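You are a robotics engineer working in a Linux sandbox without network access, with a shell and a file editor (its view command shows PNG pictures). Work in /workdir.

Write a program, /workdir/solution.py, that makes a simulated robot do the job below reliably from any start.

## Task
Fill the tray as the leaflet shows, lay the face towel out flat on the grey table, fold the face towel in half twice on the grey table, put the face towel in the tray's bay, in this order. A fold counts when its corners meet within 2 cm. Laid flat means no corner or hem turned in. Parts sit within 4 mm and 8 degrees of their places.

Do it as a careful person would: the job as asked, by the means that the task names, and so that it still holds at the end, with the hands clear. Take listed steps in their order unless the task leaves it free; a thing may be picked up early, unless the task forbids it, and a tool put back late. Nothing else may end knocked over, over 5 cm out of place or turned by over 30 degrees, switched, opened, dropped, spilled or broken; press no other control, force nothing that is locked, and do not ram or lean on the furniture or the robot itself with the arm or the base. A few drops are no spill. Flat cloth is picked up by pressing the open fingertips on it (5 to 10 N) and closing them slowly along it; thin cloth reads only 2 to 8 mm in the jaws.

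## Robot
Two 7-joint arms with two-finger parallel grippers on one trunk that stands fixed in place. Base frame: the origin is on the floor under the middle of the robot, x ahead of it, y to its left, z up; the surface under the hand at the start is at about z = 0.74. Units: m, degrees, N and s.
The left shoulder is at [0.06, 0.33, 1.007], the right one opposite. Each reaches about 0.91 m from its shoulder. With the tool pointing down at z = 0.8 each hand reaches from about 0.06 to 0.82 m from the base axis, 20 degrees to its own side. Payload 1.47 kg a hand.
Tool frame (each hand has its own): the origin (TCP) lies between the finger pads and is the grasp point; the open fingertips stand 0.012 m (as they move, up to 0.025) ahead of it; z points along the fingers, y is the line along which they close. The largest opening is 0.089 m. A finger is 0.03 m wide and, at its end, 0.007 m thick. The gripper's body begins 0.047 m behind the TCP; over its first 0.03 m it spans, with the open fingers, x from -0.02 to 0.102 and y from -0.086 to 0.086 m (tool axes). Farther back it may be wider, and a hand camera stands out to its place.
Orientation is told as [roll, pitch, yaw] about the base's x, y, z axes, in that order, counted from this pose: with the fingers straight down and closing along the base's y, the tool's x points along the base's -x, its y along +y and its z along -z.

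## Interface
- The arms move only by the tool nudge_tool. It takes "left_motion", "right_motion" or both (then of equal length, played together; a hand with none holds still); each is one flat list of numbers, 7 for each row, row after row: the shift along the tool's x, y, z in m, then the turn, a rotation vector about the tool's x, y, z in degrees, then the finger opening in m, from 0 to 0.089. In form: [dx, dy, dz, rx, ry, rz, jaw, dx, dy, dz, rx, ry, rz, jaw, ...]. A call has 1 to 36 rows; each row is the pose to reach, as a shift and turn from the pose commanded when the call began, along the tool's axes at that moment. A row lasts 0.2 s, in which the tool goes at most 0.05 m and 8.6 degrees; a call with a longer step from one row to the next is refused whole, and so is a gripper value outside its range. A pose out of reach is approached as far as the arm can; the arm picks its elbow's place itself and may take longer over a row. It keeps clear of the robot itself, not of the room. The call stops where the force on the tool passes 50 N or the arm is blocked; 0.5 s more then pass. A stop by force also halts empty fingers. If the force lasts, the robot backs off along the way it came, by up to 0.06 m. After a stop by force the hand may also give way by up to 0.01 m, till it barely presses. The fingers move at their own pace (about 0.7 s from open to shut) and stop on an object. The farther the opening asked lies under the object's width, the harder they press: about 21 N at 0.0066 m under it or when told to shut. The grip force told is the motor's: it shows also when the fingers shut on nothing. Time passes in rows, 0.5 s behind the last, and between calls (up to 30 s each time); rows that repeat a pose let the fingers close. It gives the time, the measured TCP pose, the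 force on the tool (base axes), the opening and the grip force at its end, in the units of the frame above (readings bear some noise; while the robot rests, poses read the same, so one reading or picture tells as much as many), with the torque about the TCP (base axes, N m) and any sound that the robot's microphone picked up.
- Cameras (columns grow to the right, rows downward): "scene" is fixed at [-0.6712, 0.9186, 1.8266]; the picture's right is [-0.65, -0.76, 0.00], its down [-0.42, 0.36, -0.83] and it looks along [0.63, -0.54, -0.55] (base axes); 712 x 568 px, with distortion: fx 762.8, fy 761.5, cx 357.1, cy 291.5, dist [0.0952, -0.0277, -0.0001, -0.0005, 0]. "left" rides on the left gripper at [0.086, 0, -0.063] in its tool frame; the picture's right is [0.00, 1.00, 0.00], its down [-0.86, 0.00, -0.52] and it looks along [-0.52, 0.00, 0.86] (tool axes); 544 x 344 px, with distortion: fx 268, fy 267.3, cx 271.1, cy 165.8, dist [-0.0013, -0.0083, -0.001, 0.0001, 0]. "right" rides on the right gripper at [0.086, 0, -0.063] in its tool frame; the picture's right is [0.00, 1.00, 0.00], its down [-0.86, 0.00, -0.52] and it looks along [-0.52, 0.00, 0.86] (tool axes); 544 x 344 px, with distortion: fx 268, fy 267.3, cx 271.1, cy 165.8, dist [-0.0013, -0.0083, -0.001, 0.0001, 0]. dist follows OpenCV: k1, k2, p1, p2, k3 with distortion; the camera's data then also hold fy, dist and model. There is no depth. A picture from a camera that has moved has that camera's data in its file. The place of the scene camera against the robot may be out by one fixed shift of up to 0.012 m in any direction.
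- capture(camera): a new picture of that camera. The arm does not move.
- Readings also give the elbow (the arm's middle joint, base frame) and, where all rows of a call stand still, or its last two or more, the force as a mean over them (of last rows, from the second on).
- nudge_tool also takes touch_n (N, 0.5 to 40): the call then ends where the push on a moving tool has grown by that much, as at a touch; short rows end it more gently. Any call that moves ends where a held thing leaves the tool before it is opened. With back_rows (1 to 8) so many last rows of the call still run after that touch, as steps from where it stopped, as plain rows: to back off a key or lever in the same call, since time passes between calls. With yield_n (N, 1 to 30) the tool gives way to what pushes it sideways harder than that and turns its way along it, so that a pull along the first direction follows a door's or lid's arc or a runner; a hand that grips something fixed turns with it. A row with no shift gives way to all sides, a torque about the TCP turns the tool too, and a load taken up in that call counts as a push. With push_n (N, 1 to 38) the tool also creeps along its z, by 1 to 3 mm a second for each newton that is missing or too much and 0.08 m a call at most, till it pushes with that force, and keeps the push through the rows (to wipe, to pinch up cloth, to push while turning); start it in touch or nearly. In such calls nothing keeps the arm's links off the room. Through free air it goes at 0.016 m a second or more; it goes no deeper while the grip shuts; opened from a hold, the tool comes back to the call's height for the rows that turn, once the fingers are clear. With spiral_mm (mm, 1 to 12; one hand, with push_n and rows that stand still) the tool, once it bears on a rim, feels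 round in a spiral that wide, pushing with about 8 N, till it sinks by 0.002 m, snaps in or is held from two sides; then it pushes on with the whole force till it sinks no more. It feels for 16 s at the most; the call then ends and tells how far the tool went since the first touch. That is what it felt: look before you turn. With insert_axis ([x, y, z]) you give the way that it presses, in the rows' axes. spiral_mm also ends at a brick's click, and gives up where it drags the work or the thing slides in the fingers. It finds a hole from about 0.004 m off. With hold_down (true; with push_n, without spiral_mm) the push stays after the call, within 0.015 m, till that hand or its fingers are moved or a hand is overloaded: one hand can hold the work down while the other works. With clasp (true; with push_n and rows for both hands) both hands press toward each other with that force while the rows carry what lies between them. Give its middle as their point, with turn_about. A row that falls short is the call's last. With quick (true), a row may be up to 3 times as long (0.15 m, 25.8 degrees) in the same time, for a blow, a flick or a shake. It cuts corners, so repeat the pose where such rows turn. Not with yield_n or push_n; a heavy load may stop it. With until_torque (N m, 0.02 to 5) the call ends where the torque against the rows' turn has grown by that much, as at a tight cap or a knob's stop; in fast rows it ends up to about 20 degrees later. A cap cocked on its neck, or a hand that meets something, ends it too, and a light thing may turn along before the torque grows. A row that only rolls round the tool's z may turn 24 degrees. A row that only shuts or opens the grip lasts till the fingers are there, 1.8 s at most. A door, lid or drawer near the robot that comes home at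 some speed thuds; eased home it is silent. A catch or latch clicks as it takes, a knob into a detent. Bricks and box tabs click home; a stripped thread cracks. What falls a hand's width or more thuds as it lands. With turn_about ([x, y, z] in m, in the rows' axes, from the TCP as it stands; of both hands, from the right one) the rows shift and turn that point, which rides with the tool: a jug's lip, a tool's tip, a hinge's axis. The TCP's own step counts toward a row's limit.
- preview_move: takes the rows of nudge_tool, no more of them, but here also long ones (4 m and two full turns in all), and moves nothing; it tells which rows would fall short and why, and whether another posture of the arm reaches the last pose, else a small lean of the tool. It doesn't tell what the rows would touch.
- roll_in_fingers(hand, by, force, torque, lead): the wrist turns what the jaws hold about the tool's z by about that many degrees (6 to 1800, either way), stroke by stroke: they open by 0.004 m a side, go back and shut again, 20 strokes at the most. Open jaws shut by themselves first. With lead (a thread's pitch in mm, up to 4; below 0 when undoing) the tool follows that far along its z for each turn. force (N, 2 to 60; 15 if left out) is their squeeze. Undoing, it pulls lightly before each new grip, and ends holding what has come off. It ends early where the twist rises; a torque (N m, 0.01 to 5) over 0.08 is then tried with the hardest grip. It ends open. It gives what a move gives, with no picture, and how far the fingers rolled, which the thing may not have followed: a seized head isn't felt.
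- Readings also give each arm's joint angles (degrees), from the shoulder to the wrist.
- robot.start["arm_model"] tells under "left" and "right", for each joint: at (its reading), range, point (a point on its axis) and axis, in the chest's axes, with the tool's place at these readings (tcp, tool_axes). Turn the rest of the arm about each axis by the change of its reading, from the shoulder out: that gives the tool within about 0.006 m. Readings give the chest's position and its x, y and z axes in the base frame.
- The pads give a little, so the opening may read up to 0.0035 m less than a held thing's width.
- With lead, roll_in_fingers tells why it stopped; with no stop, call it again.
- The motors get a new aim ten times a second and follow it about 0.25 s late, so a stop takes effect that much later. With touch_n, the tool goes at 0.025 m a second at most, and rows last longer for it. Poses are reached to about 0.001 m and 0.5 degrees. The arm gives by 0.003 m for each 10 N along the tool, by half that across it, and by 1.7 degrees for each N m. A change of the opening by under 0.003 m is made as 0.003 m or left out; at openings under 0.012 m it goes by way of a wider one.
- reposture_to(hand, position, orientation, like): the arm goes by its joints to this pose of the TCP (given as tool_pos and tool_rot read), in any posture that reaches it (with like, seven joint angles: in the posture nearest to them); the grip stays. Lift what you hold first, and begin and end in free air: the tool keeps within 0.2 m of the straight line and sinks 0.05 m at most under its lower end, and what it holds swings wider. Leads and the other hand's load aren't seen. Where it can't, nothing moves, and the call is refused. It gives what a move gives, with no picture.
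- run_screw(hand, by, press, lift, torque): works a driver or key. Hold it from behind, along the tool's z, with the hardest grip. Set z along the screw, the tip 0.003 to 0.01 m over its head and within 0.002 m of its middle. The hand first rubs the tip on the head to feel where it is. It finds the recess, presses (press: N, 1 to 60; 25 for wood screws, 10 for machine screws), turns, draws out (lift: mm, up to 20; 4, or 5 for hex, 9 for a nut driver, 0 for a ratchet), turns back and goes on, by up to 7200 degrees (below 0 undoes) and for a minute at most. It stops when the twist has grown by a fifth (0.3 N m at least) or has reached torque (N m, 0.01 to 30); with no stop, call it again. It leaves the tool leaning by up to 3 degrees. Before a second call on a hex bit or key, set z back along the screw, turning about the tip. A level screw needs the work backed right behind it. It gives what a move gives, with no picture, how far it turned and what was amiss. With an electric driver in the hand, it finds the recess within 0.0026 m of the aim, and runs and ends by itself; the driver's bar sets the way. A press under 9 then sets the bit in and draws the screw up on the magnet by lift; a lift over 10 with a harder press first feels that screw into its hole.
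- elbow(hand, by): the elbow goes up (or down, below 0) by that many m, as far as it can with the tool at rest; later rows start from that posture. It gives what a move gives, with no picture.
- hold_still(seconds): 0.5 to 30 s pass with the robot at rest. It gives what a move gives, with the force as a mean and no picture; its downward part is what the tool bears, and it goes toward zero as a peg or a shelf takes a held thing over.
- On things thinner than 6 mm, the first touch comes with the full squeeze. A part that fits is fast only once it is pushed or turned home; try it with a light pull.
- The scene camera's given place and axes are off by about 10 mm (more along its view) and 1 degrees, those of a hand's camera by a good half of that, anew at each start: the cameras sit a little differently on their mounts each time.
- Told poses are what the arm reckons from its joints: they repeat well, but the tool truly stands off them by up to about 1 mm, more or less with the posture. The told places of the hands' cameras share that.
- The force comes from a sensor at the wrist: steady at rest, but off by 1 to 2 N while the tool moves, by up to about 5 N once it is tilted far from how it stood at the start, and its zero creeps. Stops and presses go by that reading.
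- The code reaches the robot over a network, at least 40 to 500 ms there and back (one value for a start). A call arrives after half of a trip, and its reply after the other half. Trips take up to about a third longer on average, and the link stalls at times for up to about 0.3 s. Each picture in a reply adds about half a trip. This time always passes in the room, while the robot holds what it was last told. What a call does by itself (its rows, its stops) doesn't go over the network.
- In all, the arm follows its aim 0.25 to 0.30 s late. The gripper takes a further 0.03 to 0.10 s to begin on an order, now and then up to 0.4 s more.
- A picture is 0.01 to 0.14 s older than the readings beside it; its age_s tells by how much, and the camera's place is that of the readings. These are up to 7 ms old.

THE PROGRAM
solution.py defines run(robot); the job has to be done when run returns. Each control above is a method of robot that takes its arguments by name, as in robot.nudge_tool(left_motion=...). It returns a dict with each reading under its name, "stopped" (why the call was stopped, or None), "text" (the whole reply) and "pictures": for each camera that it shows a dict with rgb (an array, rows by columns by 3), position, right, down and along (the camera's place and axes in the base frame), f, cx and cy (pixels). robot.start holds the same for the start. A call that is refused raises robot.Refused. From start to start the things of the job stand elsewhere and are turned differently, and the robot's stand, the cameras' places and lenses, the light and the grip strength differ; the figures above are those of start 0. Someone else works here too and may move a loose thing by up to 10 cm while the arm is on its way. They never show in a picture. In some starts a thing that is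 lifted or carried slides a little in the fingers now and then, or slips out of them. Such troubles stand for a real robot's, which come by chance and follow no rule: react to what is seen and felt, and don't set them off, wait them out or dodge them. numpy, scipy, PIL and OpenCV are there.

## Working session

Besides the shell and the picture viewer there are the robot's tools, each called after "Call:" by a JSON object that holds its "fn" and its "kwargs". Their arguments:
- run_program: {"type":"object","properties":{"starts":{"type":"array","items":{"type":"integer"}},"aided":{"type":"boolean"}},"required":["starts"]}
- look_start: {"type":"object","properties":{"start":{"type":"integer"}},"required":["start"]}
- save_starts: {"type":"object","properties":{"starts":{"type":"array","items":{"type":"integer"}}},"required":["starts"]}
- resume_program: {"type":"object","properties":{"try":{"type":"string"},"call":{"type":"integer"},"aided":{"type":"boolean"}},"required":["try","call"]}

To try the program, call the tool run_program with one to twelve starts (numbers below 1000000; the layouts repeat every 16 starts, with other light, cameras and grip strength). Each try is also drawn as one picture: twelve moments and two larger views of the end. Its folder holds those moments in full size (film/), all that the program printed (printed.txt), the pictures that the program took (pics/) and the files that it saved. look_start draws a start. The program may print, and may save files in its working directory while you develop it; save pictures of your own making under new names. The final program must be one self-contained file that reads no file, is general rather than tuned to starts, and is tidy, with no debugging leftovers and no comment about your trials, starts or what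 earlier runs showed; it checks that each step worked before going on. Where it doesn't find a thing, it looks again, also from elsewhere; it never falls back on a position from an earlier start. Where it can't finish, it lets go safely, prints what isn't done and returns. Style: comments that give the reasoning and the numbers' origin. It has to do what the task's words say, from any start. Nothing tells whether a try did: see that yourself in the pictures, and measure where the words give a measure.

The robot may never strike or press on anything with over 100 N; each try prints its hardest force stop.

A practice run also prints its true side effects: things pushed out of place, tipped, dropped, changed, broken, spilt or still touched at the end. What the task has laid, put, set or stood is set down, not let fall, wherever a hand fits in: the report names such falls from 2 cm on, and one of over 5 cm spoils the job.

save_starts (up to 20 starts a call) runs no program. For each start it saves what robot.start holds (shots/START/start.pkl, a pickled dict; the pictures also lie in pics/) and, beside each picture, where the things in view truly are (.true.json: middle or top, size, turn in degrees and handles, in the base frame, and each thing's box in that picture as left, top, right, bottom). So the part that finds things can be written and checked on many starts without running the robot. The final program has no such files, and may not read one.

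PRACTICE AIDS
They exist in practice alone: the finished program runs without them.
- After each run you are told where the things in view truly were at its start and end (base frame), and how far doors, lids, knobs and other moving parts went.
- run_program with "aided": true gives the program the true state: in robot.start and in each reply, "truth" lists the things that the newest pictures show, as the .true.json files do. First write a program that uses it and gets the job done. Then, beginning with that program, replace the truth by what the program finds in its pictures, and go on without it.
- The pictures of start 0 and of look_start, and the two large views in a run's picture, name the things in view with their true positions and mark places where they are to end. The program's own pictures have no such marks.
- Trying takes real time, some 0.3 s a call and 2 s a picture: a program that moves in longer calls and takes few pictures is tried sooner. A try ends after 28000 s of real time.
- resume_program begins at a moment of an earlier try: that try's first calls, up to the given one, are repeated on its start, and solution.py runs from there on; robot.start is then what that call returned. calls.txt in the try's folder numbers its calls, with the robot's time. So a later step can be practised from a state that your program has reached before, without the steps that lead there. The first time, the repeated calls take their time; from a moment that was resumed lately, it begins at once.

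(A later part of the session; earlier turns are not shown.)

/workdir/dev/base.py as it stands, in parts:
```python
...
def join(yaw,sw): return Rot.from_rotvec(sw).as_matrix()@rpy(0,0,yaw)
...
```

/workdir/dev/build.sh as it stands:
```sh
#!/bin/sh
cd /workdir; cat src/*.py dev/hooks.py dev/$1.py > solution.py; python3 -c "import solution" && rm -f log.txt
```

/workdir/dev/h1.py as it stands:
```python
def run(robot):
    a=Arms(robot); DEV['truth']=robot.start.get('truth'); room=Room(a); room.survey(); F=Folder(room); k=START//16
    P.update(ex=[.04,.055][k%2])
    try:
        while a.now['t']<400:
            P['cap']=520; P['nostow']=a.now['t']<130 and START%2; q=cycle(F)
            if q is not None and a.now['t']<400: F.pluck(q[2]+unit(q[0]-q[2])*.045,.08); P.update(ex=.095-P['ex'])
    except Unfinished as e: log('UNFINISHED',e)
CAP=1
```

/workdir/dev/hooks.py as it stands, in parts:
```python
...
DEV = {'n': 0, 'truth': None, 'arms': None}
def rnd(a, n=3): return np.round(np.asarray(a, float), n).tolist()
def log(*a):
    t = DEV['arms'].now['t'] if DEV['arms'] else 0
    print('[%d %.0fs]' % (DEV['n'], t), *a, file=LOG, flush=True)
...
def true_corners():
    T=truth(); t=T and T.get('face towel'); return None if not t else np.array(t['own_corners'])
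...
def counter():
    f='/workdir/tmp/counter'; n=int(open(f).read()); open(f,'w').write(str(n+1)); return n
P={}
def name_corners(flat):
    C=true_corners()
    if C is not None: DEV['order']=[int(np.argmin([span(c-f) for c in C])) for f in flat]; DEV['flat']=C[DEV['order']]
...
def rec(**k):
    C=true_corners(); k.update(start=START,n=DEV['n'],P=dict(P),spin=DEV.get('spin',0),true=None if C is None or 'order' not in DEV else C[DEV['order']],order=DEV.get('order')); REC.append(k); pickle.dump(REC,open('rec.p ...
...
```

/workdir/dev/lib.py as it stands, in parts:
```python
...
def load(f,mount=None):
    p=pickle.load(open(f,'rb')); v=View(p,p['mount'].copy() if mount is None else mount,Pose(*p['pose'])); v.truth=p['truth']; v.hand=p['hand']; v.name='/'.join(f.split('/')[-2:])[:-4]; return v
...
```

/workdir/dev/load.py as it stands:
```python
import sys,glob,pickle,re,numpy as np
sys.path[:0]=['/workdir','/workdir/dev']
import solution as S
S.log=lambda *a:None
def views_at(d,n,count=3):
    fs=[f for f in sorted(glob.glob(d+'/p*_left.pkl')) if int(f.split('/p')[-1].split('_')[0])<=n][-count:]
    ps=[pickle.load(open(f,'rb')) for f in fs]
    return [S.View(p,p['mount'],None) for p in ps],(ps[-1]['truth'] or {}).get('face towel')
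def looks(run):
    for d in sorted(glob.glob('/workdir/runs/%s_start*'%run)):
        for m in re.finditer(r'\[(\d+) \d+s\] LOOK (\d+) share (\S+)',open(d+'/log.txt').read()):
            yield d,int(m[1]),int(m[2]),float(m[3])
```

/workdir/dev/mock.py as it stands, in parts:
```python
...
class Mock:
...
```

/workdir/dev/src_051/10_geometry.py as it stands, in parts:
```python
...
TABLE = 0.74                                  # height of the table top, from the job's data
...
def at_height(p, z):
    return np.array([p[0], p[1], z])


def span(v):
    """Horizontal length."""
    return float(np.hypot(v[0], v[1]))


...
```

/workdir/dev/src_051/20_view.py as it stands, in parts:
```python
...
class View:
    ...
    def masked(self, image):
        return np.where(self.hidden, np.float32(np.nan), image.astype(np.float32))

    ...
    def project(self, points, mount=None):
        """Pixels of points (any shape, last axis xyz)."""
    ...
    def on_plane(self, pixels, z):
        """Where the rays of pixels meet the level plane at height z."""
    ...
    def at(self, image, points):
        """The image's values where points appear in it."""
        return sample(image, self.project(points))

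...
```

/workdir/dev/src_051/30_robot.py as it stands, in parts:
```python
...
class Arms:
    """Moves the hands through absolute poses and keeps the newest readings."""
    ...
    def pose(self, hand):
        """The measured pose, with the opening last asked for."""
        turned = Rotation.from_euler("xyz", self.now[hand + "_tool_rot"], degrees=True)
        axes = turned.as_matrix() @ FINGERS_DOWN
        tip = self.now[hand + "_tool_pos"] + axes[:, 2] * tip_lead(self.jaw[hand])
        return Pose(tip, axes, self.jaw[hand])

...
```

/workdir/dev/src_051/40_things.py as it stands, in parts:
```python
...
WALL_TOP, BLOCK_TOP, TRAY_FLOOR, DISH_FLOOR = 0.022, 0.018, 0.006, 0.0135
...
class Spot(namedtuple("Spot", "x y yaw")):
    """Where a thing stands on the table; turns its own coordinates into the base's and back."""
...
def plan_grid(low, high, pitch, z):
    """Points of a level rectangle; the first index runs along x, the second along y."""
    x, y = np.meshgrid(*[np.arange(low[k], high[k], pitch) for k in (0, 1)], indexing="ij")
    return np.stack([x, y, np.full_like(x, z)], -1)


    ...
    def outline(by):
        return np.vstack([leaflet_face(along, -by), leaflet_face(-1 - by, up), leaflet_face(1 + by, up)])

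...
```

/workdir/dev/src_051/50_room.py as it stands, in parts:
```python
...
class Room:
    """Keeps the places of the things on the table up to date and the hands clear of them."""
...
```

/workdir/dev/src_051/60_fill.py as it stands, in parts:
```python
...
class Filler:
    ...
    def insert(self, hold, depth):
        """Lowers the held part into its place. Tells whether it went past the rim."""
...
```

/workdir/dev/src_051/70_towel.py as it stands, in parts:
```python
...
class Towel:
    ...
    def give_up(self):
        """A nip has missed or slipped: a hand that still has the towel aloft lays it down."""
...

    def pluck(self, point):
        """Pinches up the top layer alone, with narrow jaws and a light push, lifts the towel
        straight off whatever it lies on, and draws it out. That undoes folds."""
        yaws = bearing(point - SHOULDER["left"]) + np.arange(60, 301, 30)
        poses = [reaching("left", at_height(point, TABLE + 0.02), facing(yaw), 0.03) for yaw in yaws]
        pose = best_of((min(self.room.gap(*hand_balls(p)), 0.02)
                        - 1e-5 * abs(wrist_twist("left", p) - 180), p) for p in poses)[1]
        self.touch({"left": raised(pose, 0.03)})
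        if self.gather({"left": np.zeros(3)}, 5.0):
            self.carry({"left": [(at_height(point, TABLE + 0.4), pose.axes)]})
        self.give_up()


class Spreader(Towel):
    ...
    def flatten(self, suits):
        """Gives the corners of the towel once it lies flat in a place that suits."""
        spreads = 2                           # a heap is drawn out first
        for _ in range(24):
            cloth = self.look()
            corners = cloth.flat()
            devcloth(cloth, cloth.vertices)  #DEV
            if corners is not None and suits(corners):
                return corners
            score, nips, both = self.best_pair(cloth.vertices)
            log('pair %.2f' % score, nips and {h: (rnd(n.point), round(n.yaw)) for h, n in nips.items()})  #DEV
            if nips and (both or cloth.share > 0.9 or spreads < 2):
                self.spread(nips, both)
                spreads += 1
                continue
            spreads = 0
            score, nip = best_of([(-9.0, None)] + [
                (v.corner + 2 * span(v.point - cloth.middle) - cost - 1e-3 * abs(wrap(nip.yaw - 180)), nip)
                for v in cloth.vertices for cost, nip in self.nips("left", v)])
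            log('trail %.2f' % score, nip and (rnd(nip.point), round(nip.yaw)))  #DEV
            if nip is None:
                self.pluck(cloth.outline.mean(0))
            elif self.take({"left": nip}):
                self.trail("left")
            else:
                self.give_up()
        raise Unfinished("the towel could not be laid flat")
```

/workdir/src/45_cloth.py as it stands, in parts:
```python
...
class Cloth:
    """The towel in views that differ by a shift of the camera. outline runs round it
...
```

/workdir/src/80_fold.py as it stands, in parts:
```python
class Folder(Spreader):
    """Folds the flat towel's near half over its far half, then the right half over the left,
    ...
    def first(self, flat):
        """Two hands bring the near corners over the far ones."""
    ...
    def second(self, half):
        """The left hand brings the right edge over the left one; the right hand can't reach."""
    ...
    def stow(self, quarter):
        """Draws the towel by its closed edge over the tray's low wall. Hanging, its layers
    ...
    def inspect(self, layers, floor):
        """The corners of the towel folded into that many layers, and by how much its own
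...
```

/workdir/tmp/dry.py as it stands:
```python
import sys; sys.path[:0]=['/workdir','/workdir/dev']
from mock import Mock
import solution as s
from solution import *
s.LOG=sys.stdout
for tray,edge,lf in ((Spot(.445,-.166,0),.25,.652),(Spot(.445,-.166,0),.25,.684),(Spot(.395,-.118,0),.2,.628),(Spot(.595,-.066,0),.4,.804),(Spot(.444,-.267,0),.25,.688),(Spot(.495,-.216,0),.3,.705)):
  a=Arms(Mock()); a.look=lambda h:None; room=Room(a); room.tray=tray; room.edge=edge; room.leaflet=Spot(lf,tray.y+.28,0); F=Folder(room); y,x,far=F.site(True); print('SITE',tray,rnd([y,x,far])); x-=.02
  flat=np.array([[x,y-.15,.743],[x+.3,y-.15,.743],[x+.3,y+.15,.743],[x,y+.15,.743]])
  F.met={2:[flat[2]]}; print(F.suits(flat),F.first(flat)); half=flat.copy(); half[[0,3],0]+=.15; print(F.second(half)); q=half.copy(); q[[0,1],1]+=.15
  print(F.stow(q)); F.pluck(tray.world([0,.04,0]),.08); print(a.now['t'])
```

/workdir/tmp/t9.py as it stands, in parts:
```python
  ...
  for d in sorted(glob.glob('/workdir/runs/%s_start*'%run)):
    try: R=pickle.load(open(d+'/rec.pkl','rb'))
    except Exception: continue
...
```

```bash
cd /workdir; cat >> dev/hooks.py <<'E'
def devcorner(v,c,out,met,n,floor,k,miss):
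    DEV['cn']=DEV.get('cn',0)+1; C=true_corners()
    g=plan_grid(c[:2]-[.07,.05],c[:2]+[.03,.05],.0005,c[2])[::-1,::-1]
    im=np.nan_to_num(v.at(v.masked(v.rgb.mean(2)),g)); m=np.median(im[100:,60:140]); im=np.clip((im/m-.55)*330,0,255).astype(np.uint8); im=cv2.cvtColor(im,cv2.COLOR_GRAY2BGR)
    px=lambda p:(int((g[0,0,1]-p[1])/.0005),int((g[0,0,0]-p[0])/.0005)); txt=''
    if C is not None and 'order' in DEV:
        T=C[DEV['order']]; TP=v.on_plane(v.project(T),c[2]); ks=(2,3,0,1) if n==4 else (2,3) if k==2 else (1,0)
        for j,col in zip(ks,((255,0,0),(0,255,0),(0,255,255),(0,0,255))): cv2.circle(im,px(TP[j]),2,col,-1)
        S=T[list(ks)]; txt='true %.0f top err %s stack err %s'%(1e3*max(span(p-q) for p in S for q in S),rnd(out@(met[-2]-S[-1])*1e3,0),rnd(((met[-1]-S)@out.T).min(0)*1e3,0))
    cv2.circle(im,px(met[-2]),5,(0,0,255),1); cv2.circle(im,px(met[-1]),5,(255,255,0),1)
    for p in met[:-2]: cv2.drawMarker(im,px(p),(255,0,255),cv2.MARKER_CROSS,6)
    cv2.putText(im,'%d %s %.0f'%(START,'F1' if n==2 else 'bay' if floor else 'F2',miss*1e3),(2,195),0,.45,(255,0,255),1); cv2.imwrite('corner%02d.png'%DEV['cn'],im)
    log('  CORNER','F1' if n==2 else 'bay' if floor else 'F2',k,'miss %.0f'%(miss*1e3),txt)
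    rec(stage='corner',layers=n,floor=floor,k=k,met=list(met),out=out,corner=c)
def cycle(F):
    flat=F.flatten(F.suits); DEV['spin']=0; name_corners(flat); log('CYCLE',P); rec(stage=0,quad=flat); P['cap']=9999
    F.met={1:[flat[1]],2:[flat[2]]}
    if not F.first(flat): log('FAIL1'); return F.give_up()
    half,ok=F.inspect(2,0)
    if half is None or not F.second(half): log('FAIL2'); return F.give_up()
    q,ok=F.inspect(4,0)
    if P.get('nostow'): return q
    if q is None or not F.stow(q): log('FAIL3'); return F.give_up()
    F.met={2:[]}
    return F.inspect(4,TRAY_FLOOR)[0]
E
python3 - <<'E'
p='src/70_towel.py'; s=open(p).read()
s=s.replace('''    def pluck(self, point):
        """Pinches up the top layer alone, with narrow jaws and a light push, lifts the towel
        straight off whatever it lies on, and draws it out. That undoes folds."""''','''    def pluck(self, point, lift):
        """Pinches up the top layer alone, with narrow jaws and a light push, lifts it that far
        straight up, and draws the towel out. That undoes folds."""''')
s=s.replace("at_height(point, TABLE + 0.4), pose.axes)]})","at_height(point, TABLE + lift), pose.axes)]})")
s=s.replace("self.pluck(cloth.outline.mean(0))","self.pluck(cloth.outline.mean(0), 0.4)")
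open(p,'w').write(s)
E
sed -i "s/P\['nostow'\]=a.now\['t'\]<130 and START%2/P['nostow']=a.now['t']<130 and START%4==1/" dev/h1.py
sh dev/build.sh h1; cd tmp; python3 dry.py | cut -c1-150 | tail -12; cd ..; python3 - <<'E'
import sys; sys.path.insert(0,'/workdir/dev')
from load import *
import os; os.chdir('/workdir/tmp')
# offline check of inspect on stored views
d='/workdir/runs/044_start780'; R=pickle.load(open(d+'/rec.pkl','rb'))
from mock import Mock
a=S.Arms(Mock()); room=S.Room(a); room.edge=.25; room.tray=S.Spot(.445,-.166,0); F=S.Folder(room); S.log=print
for r in R[:6]:
    if r['stage']==0: F.met={1:[r['quad'][1]],2:[r['quad'][2]]}
    if r['stage'] in (1,2):
        vs,t=views_at(d,r['n']); S.DEV['truth']=[t]; S.DEV['order']=r['order']
        F.look=lambda dist:S.Cloth(vs,r['quad'].mean(0)); room.view=lambda h,p,dist:min(vs,key=lambda v:S.span(v.place-p))
        print(F.inspect(2*r['stage'],0))
E
```

```text
SITE Spot(x=0.495, y=-0.216, yaw=0) [0.137, 0.36, 0.71]
[175 106s]   suits? 0.0 True [-0.0, -0.0]
[180 12s]   pinch left end -0.0087 w 0.0080 
[180 12s]   pinch right end -0.0087 w 0.0080 
True True
[187 33s]   pinch left end -0.0108 w 0.0080 
True
[194 54s]   pinch left end -0.0125 w 0.0080 
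True
[202 81s]   pinch left end -0.0077 w 0.0080 
[203 83s]   GIVE UP [0.008, np.float64(0.04)]
105.2
LOOK 1 share 0.52 ('open', 0.51, 'sides', [0.013, 0.288, 0.015, 0.293])
FOLD1 R [9, 6, 7] L [6, 1, 14]
  CORNER F1 1 miss 13 true 11 top err [2.0, -4.0] stack err [-1.0, -1.0]
  CORNER F1 2 miss 25 true 6 top err [-1.0, 4.0] stack err [2.0, 6.0]
  VERDICT sides [149.0, 305.0, 148.0, 309.0] stray 5 top 9 heaped 0.00 [13.0, 25.0]
(array([[0.43678267, 0.10710672, 0.743     ],
       [0.585643  , 0.10705481, 0.743     ],
       [0.59285146, 0.41147153, 0.743     ],
       [0.44468986, 0.4163335 , 0.743     ]]), 0.024518970887940788)
LOOK 2 share 0.26 ('open', 0.26, 'sides', [0.012, 0.006, 0.013, 0.023])
FOLD2 L2 [8, 1, 10] L3 [7, 2, 16] L4 [2, -7, 22] max 10
  CORNER F2 2 miss 29 true 10 top err [-2.0, 0.0] stack err [-1.0, 2.0]
  VERDICT sides [151.0, 157.0, 151.0, 152.0] stray 3 top 22 heaped 0.00 [29.0]
(array([[0.43822862, 0.26349192, 0.743     ],
       [0.589094  , 0.25132837, 0.743     ],
       [0.59781349, 0.40831865, 0.743     ],
       [0.44707733, 0.41521952, 0.743     ]]), 0.02926307667408725)
```

```bash
cd /workdir; cat > tmp/t10.py <<'E'
import sys,glob,pickle,re,numpy as np,ast
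for run in sys.argv[1:]:
  for d in sorted(glob.glob('/workdir/runs/%s_start*'%run)):
    try: R=pickle.load(open(d+'/rec.pkl','rb'))
    except Exception: continue
    for i,r in enumerate(R):
        if r['stage']==0 and i+2<len(R) and R[i+2]['stage']==1:
            e,h=R[i+1],R[i+2]; q=r['quad']; T0=r['true']; s2=lambda v:'(%3.0f %3.0f)'%tuple(v[:2]*1e3)
            print(d[-3:],'|'.join(' quad-true %s moved held %s end %s err %s'%(s2(q[k]-T0[k]),s2(e['true'][k]-T0[k]),s2(h['true'][k]-T0[k]),s2(h['true'][3-k]-h['true'][k])) for k in (1,2)))
E
python3 tmp/t10.py 044
```

```text
638  quad-true (  5  -3) moved held ( -3   3) end ( -5   0) err ( 12 292)| quad-true (  6   4) moved held (  6  -3) end (  5  -3) err (-12 -292)
646  quad-true (  3  -1) moved held ( 10  -2) end ( 10  -1) err ( 23 297)| quad-true (  3   1) moved held ( 10  -1) end ( 12  -2) err (-23 -297)
671  quad-true (  4  -3) moved held ( -4   0) end ( -1  -3) err (  8 297)| quad-true (  2   2) moved held (  3  -2) end (  2  -3) err ( -8 -297)
674  quad-true (  3   2) moved held (  1   4) end (  0   3) err (  6 296)| quad-true (  5   3) moved held ( -1   1) end ( -1   1) err ( -6 -296)
692  quad-true (  4   0) moved held (  3   1) end (  7   2) err (-15 297)| quad-true (  3   0) moved held (  0   2) end (  0   1) err ( 15 -297)
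692  quad-true (  8  -5) moved held (  0  -2) end (  4  -3) err (  5 295)| quad-true (  3   0) moved held (  1  -3) end (  2  -3) err ( -5 -295)
705  quad-true (  8  -2) moved held (  8   0) end ( 13   0) err ( -1 294)| quad-true (  6   2) moved held (  1  -1) end (  1   0) err (  1 -294)
725  quad-true (  3  -0) moved held ( -4   4) end ( -4   4) err ( -7 296)| quad-true (  2   1) moved held ( -5   4) end (  0   2) err (  7 -296)
743  quad-true (  4  -1) moved held (  3   1) end (  2   1) err ( -7 298)| quad-true (  4  -0) moved held (  1  -2) end ( -3   0) err (  7 -298)
743  quad-true (  2  -4) moved held (  0   1) end ( -1  -1) err (  5 293)| quad-true (  5  -1) moved held (  4  -3) end (  4  -6) err ( -5 -293)
761  quad-true (  5  -0) moved held ( -7  -1) end (-11  -2) err ( 25 296)| quad-true (  5   1) moved held (  9  -4) end ( 10  -4) err (-25 -296)
780  quad-true (  4  -2) moved held (-12   1) end (-13  -1) err (  6 293)| quad-true (  1   3) moved held ( 17   0) end ( 18  -3) err ( -6 -293)
780  quad-true (  2   1) moved held ( -6   0) end ( -7   0) err ( 19 295)| quad-true (  2   3) moved held ( -3  -4) end ( -4  -2) err (-19 -295)
794  quad-true (  0  -1) moved held (-10  -3) end (-12  -4) err ( 27 296)| quad-true (  1   0) moved held ( -1  -6) end ( -1  -7) err (-27 -296)
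```

```bash
cd /workdir; sed -i 's/F.met={1:\[flat\[1\]\],2:\[flat\[2\]\]}/F.met={1:[],2:[]}/' dev/hooks.py; sh dev/build.sh h1; python3 -c "
print([(s,s%16,(s//16)%2) for s in (800,817,834,851,869,886,903,923,940,957,974,991)])"
```

```text
[(800, 0, 0), (817, 1, 1), (834, 2, 0), (851, 3, 1), (869, 5, 0), (886, 6, 1), (903, 7, 0), (923, 11, 1), (940, 12, 0), (957, 13, 1), (974, 14, 0), (991, 15, 1)]
```

Call:
{"fn": "run_program", "kwargs": {"starts": [800,817,834,851,869,886,903,923,940,957,974,991], "aided": true}}

```text
start 800: the program crashed; ended at 48 s after 20 calls; force stops 0; side effects: none; picture: runs/052_start800/film.png
truly, at the start (base frame, m): small soap dish middle [0.271, -0.368, 0.751], turned 2.0 degrees; bath foam bottle middle [0.435, -0.279, 0.782], turned 3.0 degrees; lip balm stick middle [0.355, -0.342, 0.771], turned -43.0 degrees; body oil bottle middle [0.233, -0.275, 0.776], turned 54.0 degrees; foot soak jar middle [0.532, -0.431, 0.766], turned -95.0 degrees; round guest soap middle [0.541, -0.295, 0.751], turned -22.0 degrees; face towel middle [0.396, 0.225, 0.757], its own corners [[0.352, 0.264, 0.743], [0.299, 0.169, 0.743], [0.554, 0.208, 0.743], [0.37, 0.334, 0.751]], 40% lying open; grey table top [0.57, 0.109, 0.74], turned 90.0 degrees; tray's bay top [0.361, -0.117, 0.746], turned 90.0 degrees; guest tray middle [0.395, -0.117, 0.751], turned -90.0 degrees; leaflet middle [0.727, 0.175, 0.873], turned -86.0 degrees
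truly, at the end (base frame, m): small soap dish middle [0.271, -0.368, 0.751], turned 2.0 degrees; bath foam bottle middle [0.435, -0.279, 0.782], turned 3.0 degrees; lip balm stick middle [0.355, -0.342, 0.771], turned -43.0 degrees; body oil bottle middle [0.233, -0.275, 0.776], turned 54.0 degrees; foot soak jar middle [0.532, -0.431, 0.766], turned -95.0 degrees; round guest soap middle [0.541, -0.295, 0.751], turned -22.0 degrees; face towel middle [0.396, 0.225, 0.757], its own corners [[0.352, 0.264, 0.743], [0.299, 0.169, 0.743], [0.554, 0.208, 0.743], [0.37, 0.334, 0.751]], 40% lying open; grey table top [0.57, 0.109, 0.74], turned 90.0 degrees; tray's bay top [0.361, -0.117, 0.746], turned 90.0 degrees; guest tray middle [0.395, -0.117, 0.751], turned -90.0 degrees; leaflet middle [0.727, 0.175, 0.873], turned -86.0 degrees
Traceback (most recent call last):
  File "solution.py", line 1811, in run
    a=Arms(robot); DEV['truth']=robot.start.get('truth'); room=Room(a); room.survey(); F=Folder(room); k=START//16
                                                                                         ~~~~~~^^^^^^
  File "solution.py", line 1283, in __init__
    self.place = np.array([room.edge + 0.2, room.tray.y + 0.33, TABLE])   # where to look first
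                           ~~~~~~~~~~^~~~~
TypeError: unsupported operand type(s) for +: 'NoneType' and 'float'

start 817: the program ran to its end; ended at 604 s after 250 calls; force stops 0; side effects: none; picture: runs/052_start817/film.png
truly, at the start (base frame, m): small soap dish middle [0.73, -0.233, 0.751], turned 152.0 degrees; bath foam bottle middle [0.642, -0.333, 0.782], turned -134.0 degrees; lip balm stick middle [0.431, -0.398, 0.771], turned -15.0 degrees; body oil bottle middle [0.346, -0.281, 0.776], turned -133.0 degrees; foot soak jar middle [0.454, -0.317, 0.766], turned -40.0 degrees; round guest soap middle [0.371, -0.397, 0.751], turned 55.0 degrees; face towel middle [0.505, 0.151, 0.761], its own corners [[0.489, 0.205, 0.743], [0.401, 0.146, 0.743], [0.629, 0.029, 0.753], [0.518, 0.242, 0.783]], 31% lying open; grey table top [0.62, 0.109, 0.74], turned 90.0 degrees; tray's bay top [0.411, -0.117, 0.746], turned 90.0 degrees
truly, at the end (base frame, m): small soap dish middle [0.73, -0.233, 0.751], turned 152.0 degrees; bath foam bottle middle [0.642, -0.333, 0.782], turned -134.0 degrees; lip balm stick middle [0.431, -0.398, 0.771], turned -15.0 degrees; body oil bottle middle [0.346, -0.281, 0.776], turned -133.0 degrees; foot soak jar middle [0.454, -0.317, 0.766], turned -40.0 degrees; round guest soap middle [0.371, -0.397, 0.751], turned 55.0 degrees; face towel middle [0.402, -0.122, 0.76], its own corners [[0.474, -0.063, 0.749], [0.48, -0.048, 0.766], [0.474, -0.045, 0.756], [0.465, -0.059, 0.754]], 27% lying open; grey table top [0.62, 0.109, 0.74], turned 90.0 degrees; tray's bay top [0.411, -0.117, 0.746], turned 90.0 degrees; guest tray middle [0.445, -0.116, 0.751], turned -90.0 degrees; leaflet middle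 [0.806, 0.139, 0.873], turned -97.0 degrees

start 834: the program ran to its end; ended at 518 s after 220 calls; force stops 0; side effects: none; picture: runs/052_start834/film.png
truly, at the start (base frame, m): small soap dish middle [0.514, -0.401, 0.751], turned 129.0 degrees; bath foam bottle middle [0.452, -0.537, 0.782], turned -12.0 degrees; lip balm stick middle [0.512, -0.47, 0.771], turned 152.0 degrees; body oil bottle middle [0.386, -0.454, 0.776], turned 102.0 degrees; foot soak jar middle [0.742, -0.279, 0.766], turned -107.0 degrees; round guest soap middle [0.381, -0.379, 0.751], turned -75.0 degrees; face towel middle [0.498, 0.092, 0.761], its own corners [[0.476, 0.124, 0.743], [0.392, 0.055, 0.743], [0.601, -0.023, 0.743], [0.495, 0.173, 0.786]], 35% lying open; grey table top [0.67, 0.008, 0.74], turned 90.0 degrees; tray's bay top [0.461, -0.217, 0.746], turned 90.0 degrees; guest tray middle [0.495, -0.217, 0.751], turned -90.0 degrees; leaflet middle [0.803, 0.013, 0.873], turned -96.0 degrees
truly, at the end (base frame, m): small soap dish middle [0.514, -0.401, 0.751], turned 129.0 degrees; bath foam bottle middle [0.452, -0.537, 0.782], turned -12.0 degrees; lip balm stick middle [0.512, -0.47, 0.771], turned 152.0 degrees; body oil bottle middle [0.386, -0.454, 0.776], turned 102.0 degrees; foot soak jar middle [0.742, -0.279, 0.766], turned -107.0 degrees; round guest soap middle [0.381, -0.379, 0.751], turned -75.0 degrees; face towel middle [0.452, -0.211, 0.759], its own corners [[0.525, -0.144, 0.749], [0.508, -0.136, 0.755], [0.522, -0.139, 0.756], [0.537, -0.156, 0.749]], 28% lying open; grey table top [0.67, 0.008, 0.74], turned 90.0 degrees; tray's bay top [0.461, -0.217, 0.746], turned 90.0 degrees; guest tray middle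 [0.495, -0.217, 0.751], turned -90.0 degrees; leaflet middle [0.803, 0.013, 0.873], turned -96.0 degrees

start 851: the program ran to its end; ended at 570 s after 249 calls; force stops 0; side effects: none; picture: runs/052_start851/film.png
truly, at the start (base frame, m): small soap dish middle [0.587, -0.301, 0.751], turned -178.0 degrees; bath foam bottle middle [0.421, -0.366, 0.782], turned -103.0 degrees; lip balm stick middle [0.506, -0.355, 0.771], turned -40.0 degrees; body oil bottle middle [0.549, -0.449, 0.776], turned -22.0 degrees; foot soak jar middle [0.459, -0.302, 0.766], turned -82.0 degrees; round guest soap middle [0.642, -0.393, 0.751], turned 115.0 degrees; face towel middle [0.582, 0.253, 0.758], its own corners [[0.542, 0.292, 0.743], [0.472, 0.217, 0.743], [0.719, 0.157, 0.743], [0.587, 0.359, 0.747]], 43% lying open; grey table top [0.67, 0.109, 0.74], turned 90.0 degrees; tray's bay top [0.461, -0.116, 0.746], turned 90.0 degrees; guest tray middle [0.495, -0.116, 0.751], turned -90.0 degrees
truly, at the end (base frame, m): small soap dish middle [0.587, -0.301, 0.751], turned -178.0 degrees; bath foam bottle middle [0.421, -0.366, 0.782], turned -103.0 degrees; lip balm stick middle [0.506, -0.355, 0.771], turned -40.0 degrees; body oil bottle middle [0.549, -0.449, 0.776], turned -22.0 degrees; foot soak jar middle [0.459, -0.302, 0.766], turned -82.0 degrees; round guest soap middle [0.642, -0.393, 0.751], turned 115.0 degrees; face towel middle [0.457, -0.114, 0.759], its own corners [[0.533, -0.042, 0.758], [0.535, -0.048, 0.768], [0.529, -0.05, 0.749], [0.522, -0.047, 0.754]], 27% lying open; grey table top [0.67, 0.109, 0.74], turned 90.0 degrees; tray's bay top [0.461, -0.116, 0.746], turned 90.0 degrees; guest tray middle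 [0.495, -0.116, 0.751], turned -90.0 degrees; leaflet middle [0.858, 0.014, 0.873], turned -85.0 degrees

start 869: the program ran to its end; ended at 588 s after 254 calls; force stops 0; side effects: none; picture: runs/052_start869/film.png
truly, at the start (base frame, m): small soap dish middle [0.572, -0.426, 0.751], turned 164.0 degrees; bath foam bottle middle [0.472, -0.332, 0.782], turned 48.0 degrees; lip balm stick middle [0.327, -0.393, 0.771], turned -20.0 degrees; body oil bottle middle [0.333, -0.324, 0.776], turned 46.0 degrees; foot soak jar middle [0.409, -0.408, 0.766], turned -118.0 degrees; round guest soap middle [0.687, -0.378, 0.751], turned -31.0 degrees; face towel middle [0.446, 0.145, 0.759], its own corners [[0.426, 0.199, 0.743], [0.335, 0.137, 0.743], [0.584, 0.068, 0.743], [0.45, 0.254, 0.752]], 40% lying open; grey table top [0.62, 0.059, 0.74], turned 90.0 degrees; tray's bay top [0.411, -0.167, 0.746], turned 90.0 degrees; guest tray middle [0.445, -0.166, 0.751], turned -90.0 degrees; leaflet middle [0.775, 0.016, 0.873], turned -78.0 degrees
truly, at the end (base frame, m): small soap dish middle [0.572, -0.426, 0.751], turned 164.0 degrees; bath foam bottle middle [0.472, -0.332, 0.782], turned 48.0 degrees; lip balm stick middle [0.327, -0.393, 0.771], turned -20.0 degrees; body oil bottle middle [0.333, -0.324, 0.776], turned 46.0 degrees; foot soak jar middle [0.409, -0.408, 0.766], turned -118.0 degrees; round guest soap middle [0.687, -0.378, 0.751], turned -31.0 degrees; face towel middle [0.398, -0.166, 0.759], its own corners [[0.477, -0.103, 0.773], [0.467, -0.096, 0.751], [0.457, -0.094, 0.756], [0.471, -0.093, 0.762]], 26% lying open; grey table top [0.62, 0.059, 0.74], turned 90.0 degrees; tray's bay top [0.411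, -0.167, 0.746], turned 90.0 degrees; guest tray middle [0.445, -0.166, 0.751], turned -90.0 degrees; leaflet middle [0.775, 0.016, 0.873], turned -78.0 degrees

start 886: the program ran to its end; ended at 414 s after 170 calls; force stops 0; side effects: none; picture: runs/052_start886/film.png
truly, at the start (base frame, m): small soap dish middle [0.75, -0.361, 0.751], turned -162.0 degrees; bath foam bottle middle [0.88, -0.253, 0.782], turned 1.0 degrees; lip balm stick middle [0.53, -0.309, 0.771], turned -5.0 degrees; body oil bottle middle [0.587, -0.323, 0.776], turned -175.0 degrees; foot soak jar middle [0.646, -0.356, 0.766], turned 121.0 degrees; round guest soap middle [0.709, -0.251, 0.751], turned 60.0 degrees; face towel middle [0.633, 0.264, 0.757], its own corners [[0.599, 0.331, 0.743], [0.51, 0.251, 0.743], [0.748, 0.189, 0.743], [0.751, 0.354, 0.745]], 41% lying open; grey table top [0.77, 0.159, 0.74], turned 90.0 degrees; tray's bay top [0.561, -0.066, 0.746], turned 90.0 degrees; guest tray middle [0.595, -0.066, 0.751], turned -90.0 degrees
truly, at the end (base frame, m): small soap dish middle [0.75, -0.361, 0.751], turned -162.0 degrees; bath foam bottle middle [0.88, -0.253, 0.782], turned 1.0 degrees; lip balm stick middle [0.53, -0.309, 0.771], turned -5.0 degrees; body oil bottle middle [0.587, -0.323, 0.776], turned -175.0 degrees; foot soak jar middle [0.646, -0.356, 0.766], turned 121.0 degrees; round guest soap middle [0.709, -0.251, 0.751], turned 60.0 degrees; face towel middle [0.554, -0.071, 0.759], its own corners [[0.635, -0.017, 0.768], [0.633, -0.016, 0.749], [0.627, -0.012, 0.755], [0.633, -0.012, 0.761]], 26% lying open; tray's bay top [0.561, -0.066, 0.746], turned 90.0 degrees; guest tray middle [0.595, -0.066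, 0.751], turned -90.0 degrees; leaflet middle [0.9, 0.139, 0.873], turned -89.0 degrees

start 903: the program ran to its end; ended at 526 s after 217 calls; force stops 0; side effects: none; picture: runs/052_start903/film.png
truly, at the start (base frame, m): small soap dish middle [0.424, -0.503, 0.751], turned -169.0 degrees; bath foam bottle middle [0.48, -0.323, 0.782], turned -130.0 degrees; lip balm stick middle [0.423, -0.39, 0.771], turned -169.0 degrees; body oil bottle middle [0.723, -0.313, 0.776], turned -108.0 degrees; foot soak jar middle [0.69, -0.395, 0.766], turned 2.0 degrees; round guest soap middle [0.596, -0.454, 0.751], turned 25.0 degrees; face towel middle [0.612, 0.215, 0.758], its own corners [[0.515, 0.24, 0.743], [0.516, 0.151, 0.743], [0.772, 0.202, 0.743], [0.574, 0.317, 0.748]], 38% lying open; grey table top [0.72, 0.059, 0.74], turned 90.0 degrees; tray's bay top [0.511, -0.166, 0.746], turned 90.0 degrees; guest tray middle [0.545, -0.166, 0.751], turned -90.0 degrees
truly, at the end (base frame, m): small soap dish middle [0.424, -0.503, 0.751], turned -169.0 degrees; bath foam bottle middle [0.48, -0.323, 0.782], turned -130.0 degrees; lip balm stick middle [0.423, -0.39, 0.771], turned -169.0 degrees; body oil bottle middle [0.723, -0.313, 0.776], turned -108.0 degrees; foot soak jar middle [0.69, -0.395, 0.766], turned 2.0 degrees; face towel middle [0.543, 0.201, 0.745], its own corners [[0.4, 0.046, 0.743], [0.688, 0.059, 0.743], [0.683, 0.358, 0.743], [0.394, 0.338, 0.751]], 98% lying open; grey table top [0.72, 0.059, 0.74], turned 90.0 degrees; tray's bay top [0.514, -0.072, 0.746], turned 123.0 degrees; guest tray middle [0.542, -0.054, 0.751], turned -57.0 degrees

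start 923: the program ran to its end; ended at 476 s after 205 calls; force stops 0; side effects: none; picture: runs/052_start923/film.png
truly, at the start (base frame, m): small soap dish middle [0.299, -0.304, 0.751], turned -4.0 degrees; bath foam bottle middle [0.335, -0.394, 0.782], turned 143.0 degrees; lip balm stick middle [0.627, -0.083, 0.771], turned 178.0 degrees; body oil bottle middle [0.41, -0.317, 0.776], turned 57.0 degrees; foot soak jar middle [0.539, -0.342, 0.766], turned 103.0 degrees; round guest soap middle [0.478, -0.281, 0.751], turned 174.0 degrees; face towel middle [0.488, 0.254, 0.761], its own corners [[0.442, 0.29, 0.743], [0.394, 0.183, 0.743], [0.649, 0.246, 0.743], [0.472, 0.362, 0.745]], 34% lying open; grey table top [0.62, 0.109, 0.74], turned 90.0 degrees; tray's bay top [0.411, -0.117, 0.746], turned 90.0 degrees; guest tray middle [0.445, -0.116, 0.751], turned -90.0 degrees; leaflet middle [0.813, 0.098, 0.873], turned -101.0 degrees
truly, at the end (base frame, m): small soap dish middle [0.299, -0.304, 0.751], turned -4.0 degrees; bath foam bottle middle [0.335, -0.394, 0.782], turned 143.0 degrees; lip balm stick middle [0.627, -0.083, 0.771], turned 178.0 degrees; body oil bottle middle [0.41, -0.317, 0.776], turned 57.0 degrees; foot soak jar middle [0.539, -0.342, 0.766], turned 103.0 degrees; round guest soap middle [0.478, -0.281, 0.751], turned 174.0 degrees; face towel middle [0.403, -0.122, 0.759], its own corners [[0.475, -0.067, 0.749], [0.478, -0.048, 0.771], [0.475, -0.044, 0.757], [0.469, -0.059, 0.751]], 27% lying open; grey table top [0.62, 0.109, 0.74], turned 90.0 degrees; tray's bay top [0.411, -0.117, 0.746], turned 90.0 degrees; guest tray middle [0.445, -0.116, 0.751], turned -90.0 degrees; leaflet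 middle [0.813, 0.098, 0.873], turned -101.0 degrees

start 940: the program ran to its end; ended at 456 s after 191 calls; force stops 0; side effects: none; picture: runs/052_start940/film.png
truly, at the start (base frame, m): small soap dish middle [0.449, -0.489, 0.751], turned -14.0 degrees; bath foam bottle middle [0.477, -0.58, 0.782], turned 180.0 degrees; lip balm stick middle [0.389, -0.558, 0.771], turned 37.0 degrees; body oil bottle middle [0.37, -0.476, 0.776], turned 45.0 degrees; foot soak jar middle [0.682, -0.385, 0.766], turned -78.0 degrees; round guest soap middle [0.62, -0.423, 0.751], turned 89.0 degrees; face towel middle [0.507, 0.048, 0.759], its own corners [[0.474, 0.109, 0.743], [0.386, 0.036, 0.743], [0.632, -0.03, 0.743], [0.571, 0.157, 0.745]], 38% lying open; grey table top [0.62, -0.041, 0.74], turned 90.0 degrees; tray's bay top [0.411, -0.267, 0.746], turned 90.0 degrees; guest tray middle [0.445, -0.266, 0.751], turned -90.0 degrees; leaflet middle [0.788, -0.074, 0.873], turned -81.0 degrees
truly, at the end (base frame, m): small soap dish middle [0.449, -0.489, 0.751], turned -14.0 degrees; bath foam bottle middle [0.477, -0.58, 0.782], turned 180.0 degrees; lip balm stick middle [0.389, -0.558, 0.771], turned 37.0 degrees; body oil bottle middle [0.37, -0.476, 0.776], turned 45.0 degrees; foot soak jar middle [0.682, -0.385, 0.766], turned -78.0 degrees; round guest soap middle [0.62, -0.423, 0.751], turned 89.0 degrees; face towel middle [0.406, -0.261, 0.759], its own corners [[0.478, -0.187, 0.761], [0.483, -0.194, 0.771], [0.474, -0.193, 0.749], [0.473, -0.191, 0.755]], 27% lying open; grey table top [0.62, -0.041, 0.74], turned 90.0 degrees; tray's bay top [0.411, -0.267, 0.746], turned 90.0 degrees; guest tray middle [0.445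, -0.266, 0.751], turned -90.0 degrees; leaflet middle [0.788, -0.074, 0.873], turned -81.0 degrees

start 957: the program ran to its end; ended at 582 s after 254 calls; force stops 0; side effects: none; picture: runs/052_start957/film.png
truly, at the start (base frame, m): small soap dish middle [0.404, -0.351, 0.751], turned -65.0 degrees; bath foam bottle middle [0.774, -0.23, 0.782], turned -13.0 degrees; lip balm stick middle [0.596, -0.341, 0.771], turned -50.0 degrees; body oil bottle middle [0.779, -0.375, 0.776], turned 121.0 degrees; foot soak jar middle [0.426, -0.503, 0.766], turned 139.0 degrees; round guest soap middle [0.57, -0.437, 0.751], turned 33.0 degrees; face towel middle [0.575, 0.2, 0.758], its own corners [[0.561, 0.255, 0.743], [0.461, 0.224, 0.743], [0.676, 0.1, 0.744], [0.677, 0.279, 0.745]], 35% lying open; grey table top [0.67, 0.059, 0.74], turned 90.0 degrees; tray's bay top [0.461, -0.166, 0.746], turned 90.0 degrees; guest tray middle [0.495, -0.166, 0.751], turned -90.0 degrees
truly, at the end (base frame, m): small soap dish middle [0.404, -0.351, 0.751], turned -65.0 degrees; bath foam bottle middle [0.774, -0.23, 0.782], turned -13.0 degrees; lip balm stick middle [0.596, -0.341, 0.771], turned -50.0 degrees; body oil bottle middle [0.779, -0.375, 0.776], turned 121.0 degrees; foot soak jar middle [0.426, -0.503, 0.766], turned 139.0 degrees; round guest soap middle [0.57, -0.437, 0.751], turned 33.0 degrees; face towel middle [0.451, -0.163, 0.759], its own corners [[0.514, -0.096, 0.754], [0.521, -0.096, 0.749], [0.531, -0.098, 0.761], [0.516, -0.085, 0.758]], 27% lying open; grey table top [0.67, 0.059, 0.74], turned 90.0 degrees; tray's bay top [0.461, -0.166, 0.746], turned 90.0 degrees; guest tray middle [0.495, -0.166,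 0.751], turned -90.0 degrees; leaflet middle [0.864, 0.033, 0.873], turned -77.0 degrees

start 974: the program ran to its end; ended at 483 s after 191 calls; force stops 0; side effects: none; picture: runs/052_start974/film.png
truly, at the start (base frame, m): small soap dish middle [0.513, -0.412, 0.751], turned 6.0 degrees; bath foam bottle middle [0.419, -0.378, 0.782], turned -71.0 degrees; lip balm stick middle [0.78, -0.339, 0.771], turned -55.0 degrees; body oil bottle middle [0.438, -0.324, 0.776], turned 159.0 degrees; foot soak jar middle [0.412, -0.434, 0.766], turned -180.0 degrees; round guest soap middle [0.663, -0.281, 0.751], turned 115.0 degrees; face towel middle [0.491, 0.204, 0.76], its own corners [[0.464, 0.231, 0.743], [0.383, 0.168, 0.743], [0.622, 0.105, 0.743], [0.488, 0.297, 0.754]], 42% lying open; grey table top [0.62, 0.059, 0.74], turned 90.0 degrees; tray's bay top [0.411, -0.167, 0.746], turned 90.0 degrees; guest tray middle [0.445, -0.166, 0.751], turned -90.0 degrees; leaflet middle [0.75, 0.045, 0.873], turned -92.0 degrees
truly, at the end (base frame, m): small soap dish middle [0.513, -0.412, 0.751], turned 6.0 degrees; bath foam bottle middle [0.419, -0.378, 0.782], turned -71.0 degrees; lip balm stick middle [0.78, -0.339, 0.771], turned -55.0 degrees; body oil bottle middle [0.438, -0.324, 0.776], turned 159.0 degrees; foot soak jar middle [0.412, -0.434, 0.766], turned -180.0 degrees; round guest soap middle [0.663, -0.281, 0.751], turned 115.0 degrees; face towel middle [0.407, -0.173, 0.759], its own corners [[0.471, -0.113, 0.754], [0.48, -0.116, 0.749], [0.495, -0.111, 0.755], [0.481, -0.102, 0.754]], 27% lying open; grey table top [0.62, 0.059, 0.74], turned 90.0 degrees; tray's bay top [0.411, -0.167, 0.746], turned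 90.0 degrees; guest tray middle [0.445, -0.166, 0.751], turned -90.0 degrees; leaflet middle [0.75, 0.045, 0.873], turned -92.0 degrees

start 991: the program ran to its end; ended at 556 s after 228 calls; force stops 0; side effects: none; picture: runs/052_start991/film.png
truly, at the start (base frame, m): small soap dish middle [0.478, -0.232, 0.751], turned -169.0 degrees; bath foam bottle middle [0.737, -0.329, 0.782], turned 107.0 degrees; lip balm stick middle [0.7, -0.274, 0.771], turned -161.0 degrees; body oil bottle middle [0.734, -0.127, 0.776], turned 38.0 degrees; foot soak jar middle [0.697, -0.428, 0.766], turned -167.0 degrees; round guest soap middle [0.54, -0.308, 0.751], turned -91.0 degrees; face towel middle [0.601, 0.304, 0.758], its own corners [[0.56, 0.377, 0.743], [0.485, 0.288, 0.743], [0.735, 0.198, 0.743], [0.623, 0.429, 0.744]], 42% lying open; grey table top [0.72, 0.159, 0.74], turned 90.0 degrees; tray's bay top [0.511, -0.066, 0.746], turned 90.0 degrees; ball roller middle [0.52, -1.005, 0.758], turned -90.0 degrees; guest tray middle [0.545, -0.066, 0.751], turned -90.0 degrees
truly, at the end (base frame, m): small soap dish middle [0.478, -0.232, 0.751], turned -169.0 degrees; bath foam bottle middle [0.737, -0.329, 0.782], turned 107.0 degrees; lip balm stick middle [0.7, -0.274, 0.771], turned -161.0 degrees; body oil bottle middle [0.734, -0.127, 0.776], turned 38.0 degrees; foot soak jar middle [0.697, -0.428, 0.766], turned -167.0 degrees; round guest soap middle [0.54, -0.308, 0.751], turned -91.0 degrees; face towel middle [0.55, 0.31, 0.744], its own corners [[0.425, 0.467, 0.743], [0.72, 0.434, 0.743], [0.631, 0.162, 0.743], [0.38, 0.19, 0.743]], 96% lying open; grey table top [0.72, 0.159, 0.74], turned 90.0 degrees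; tray's bay top [0.511, -0.066, 0.746], turned 90.0 degrees; guest tray middle [0.545, -0.066, 0.751], turned -90.0 degrees
```

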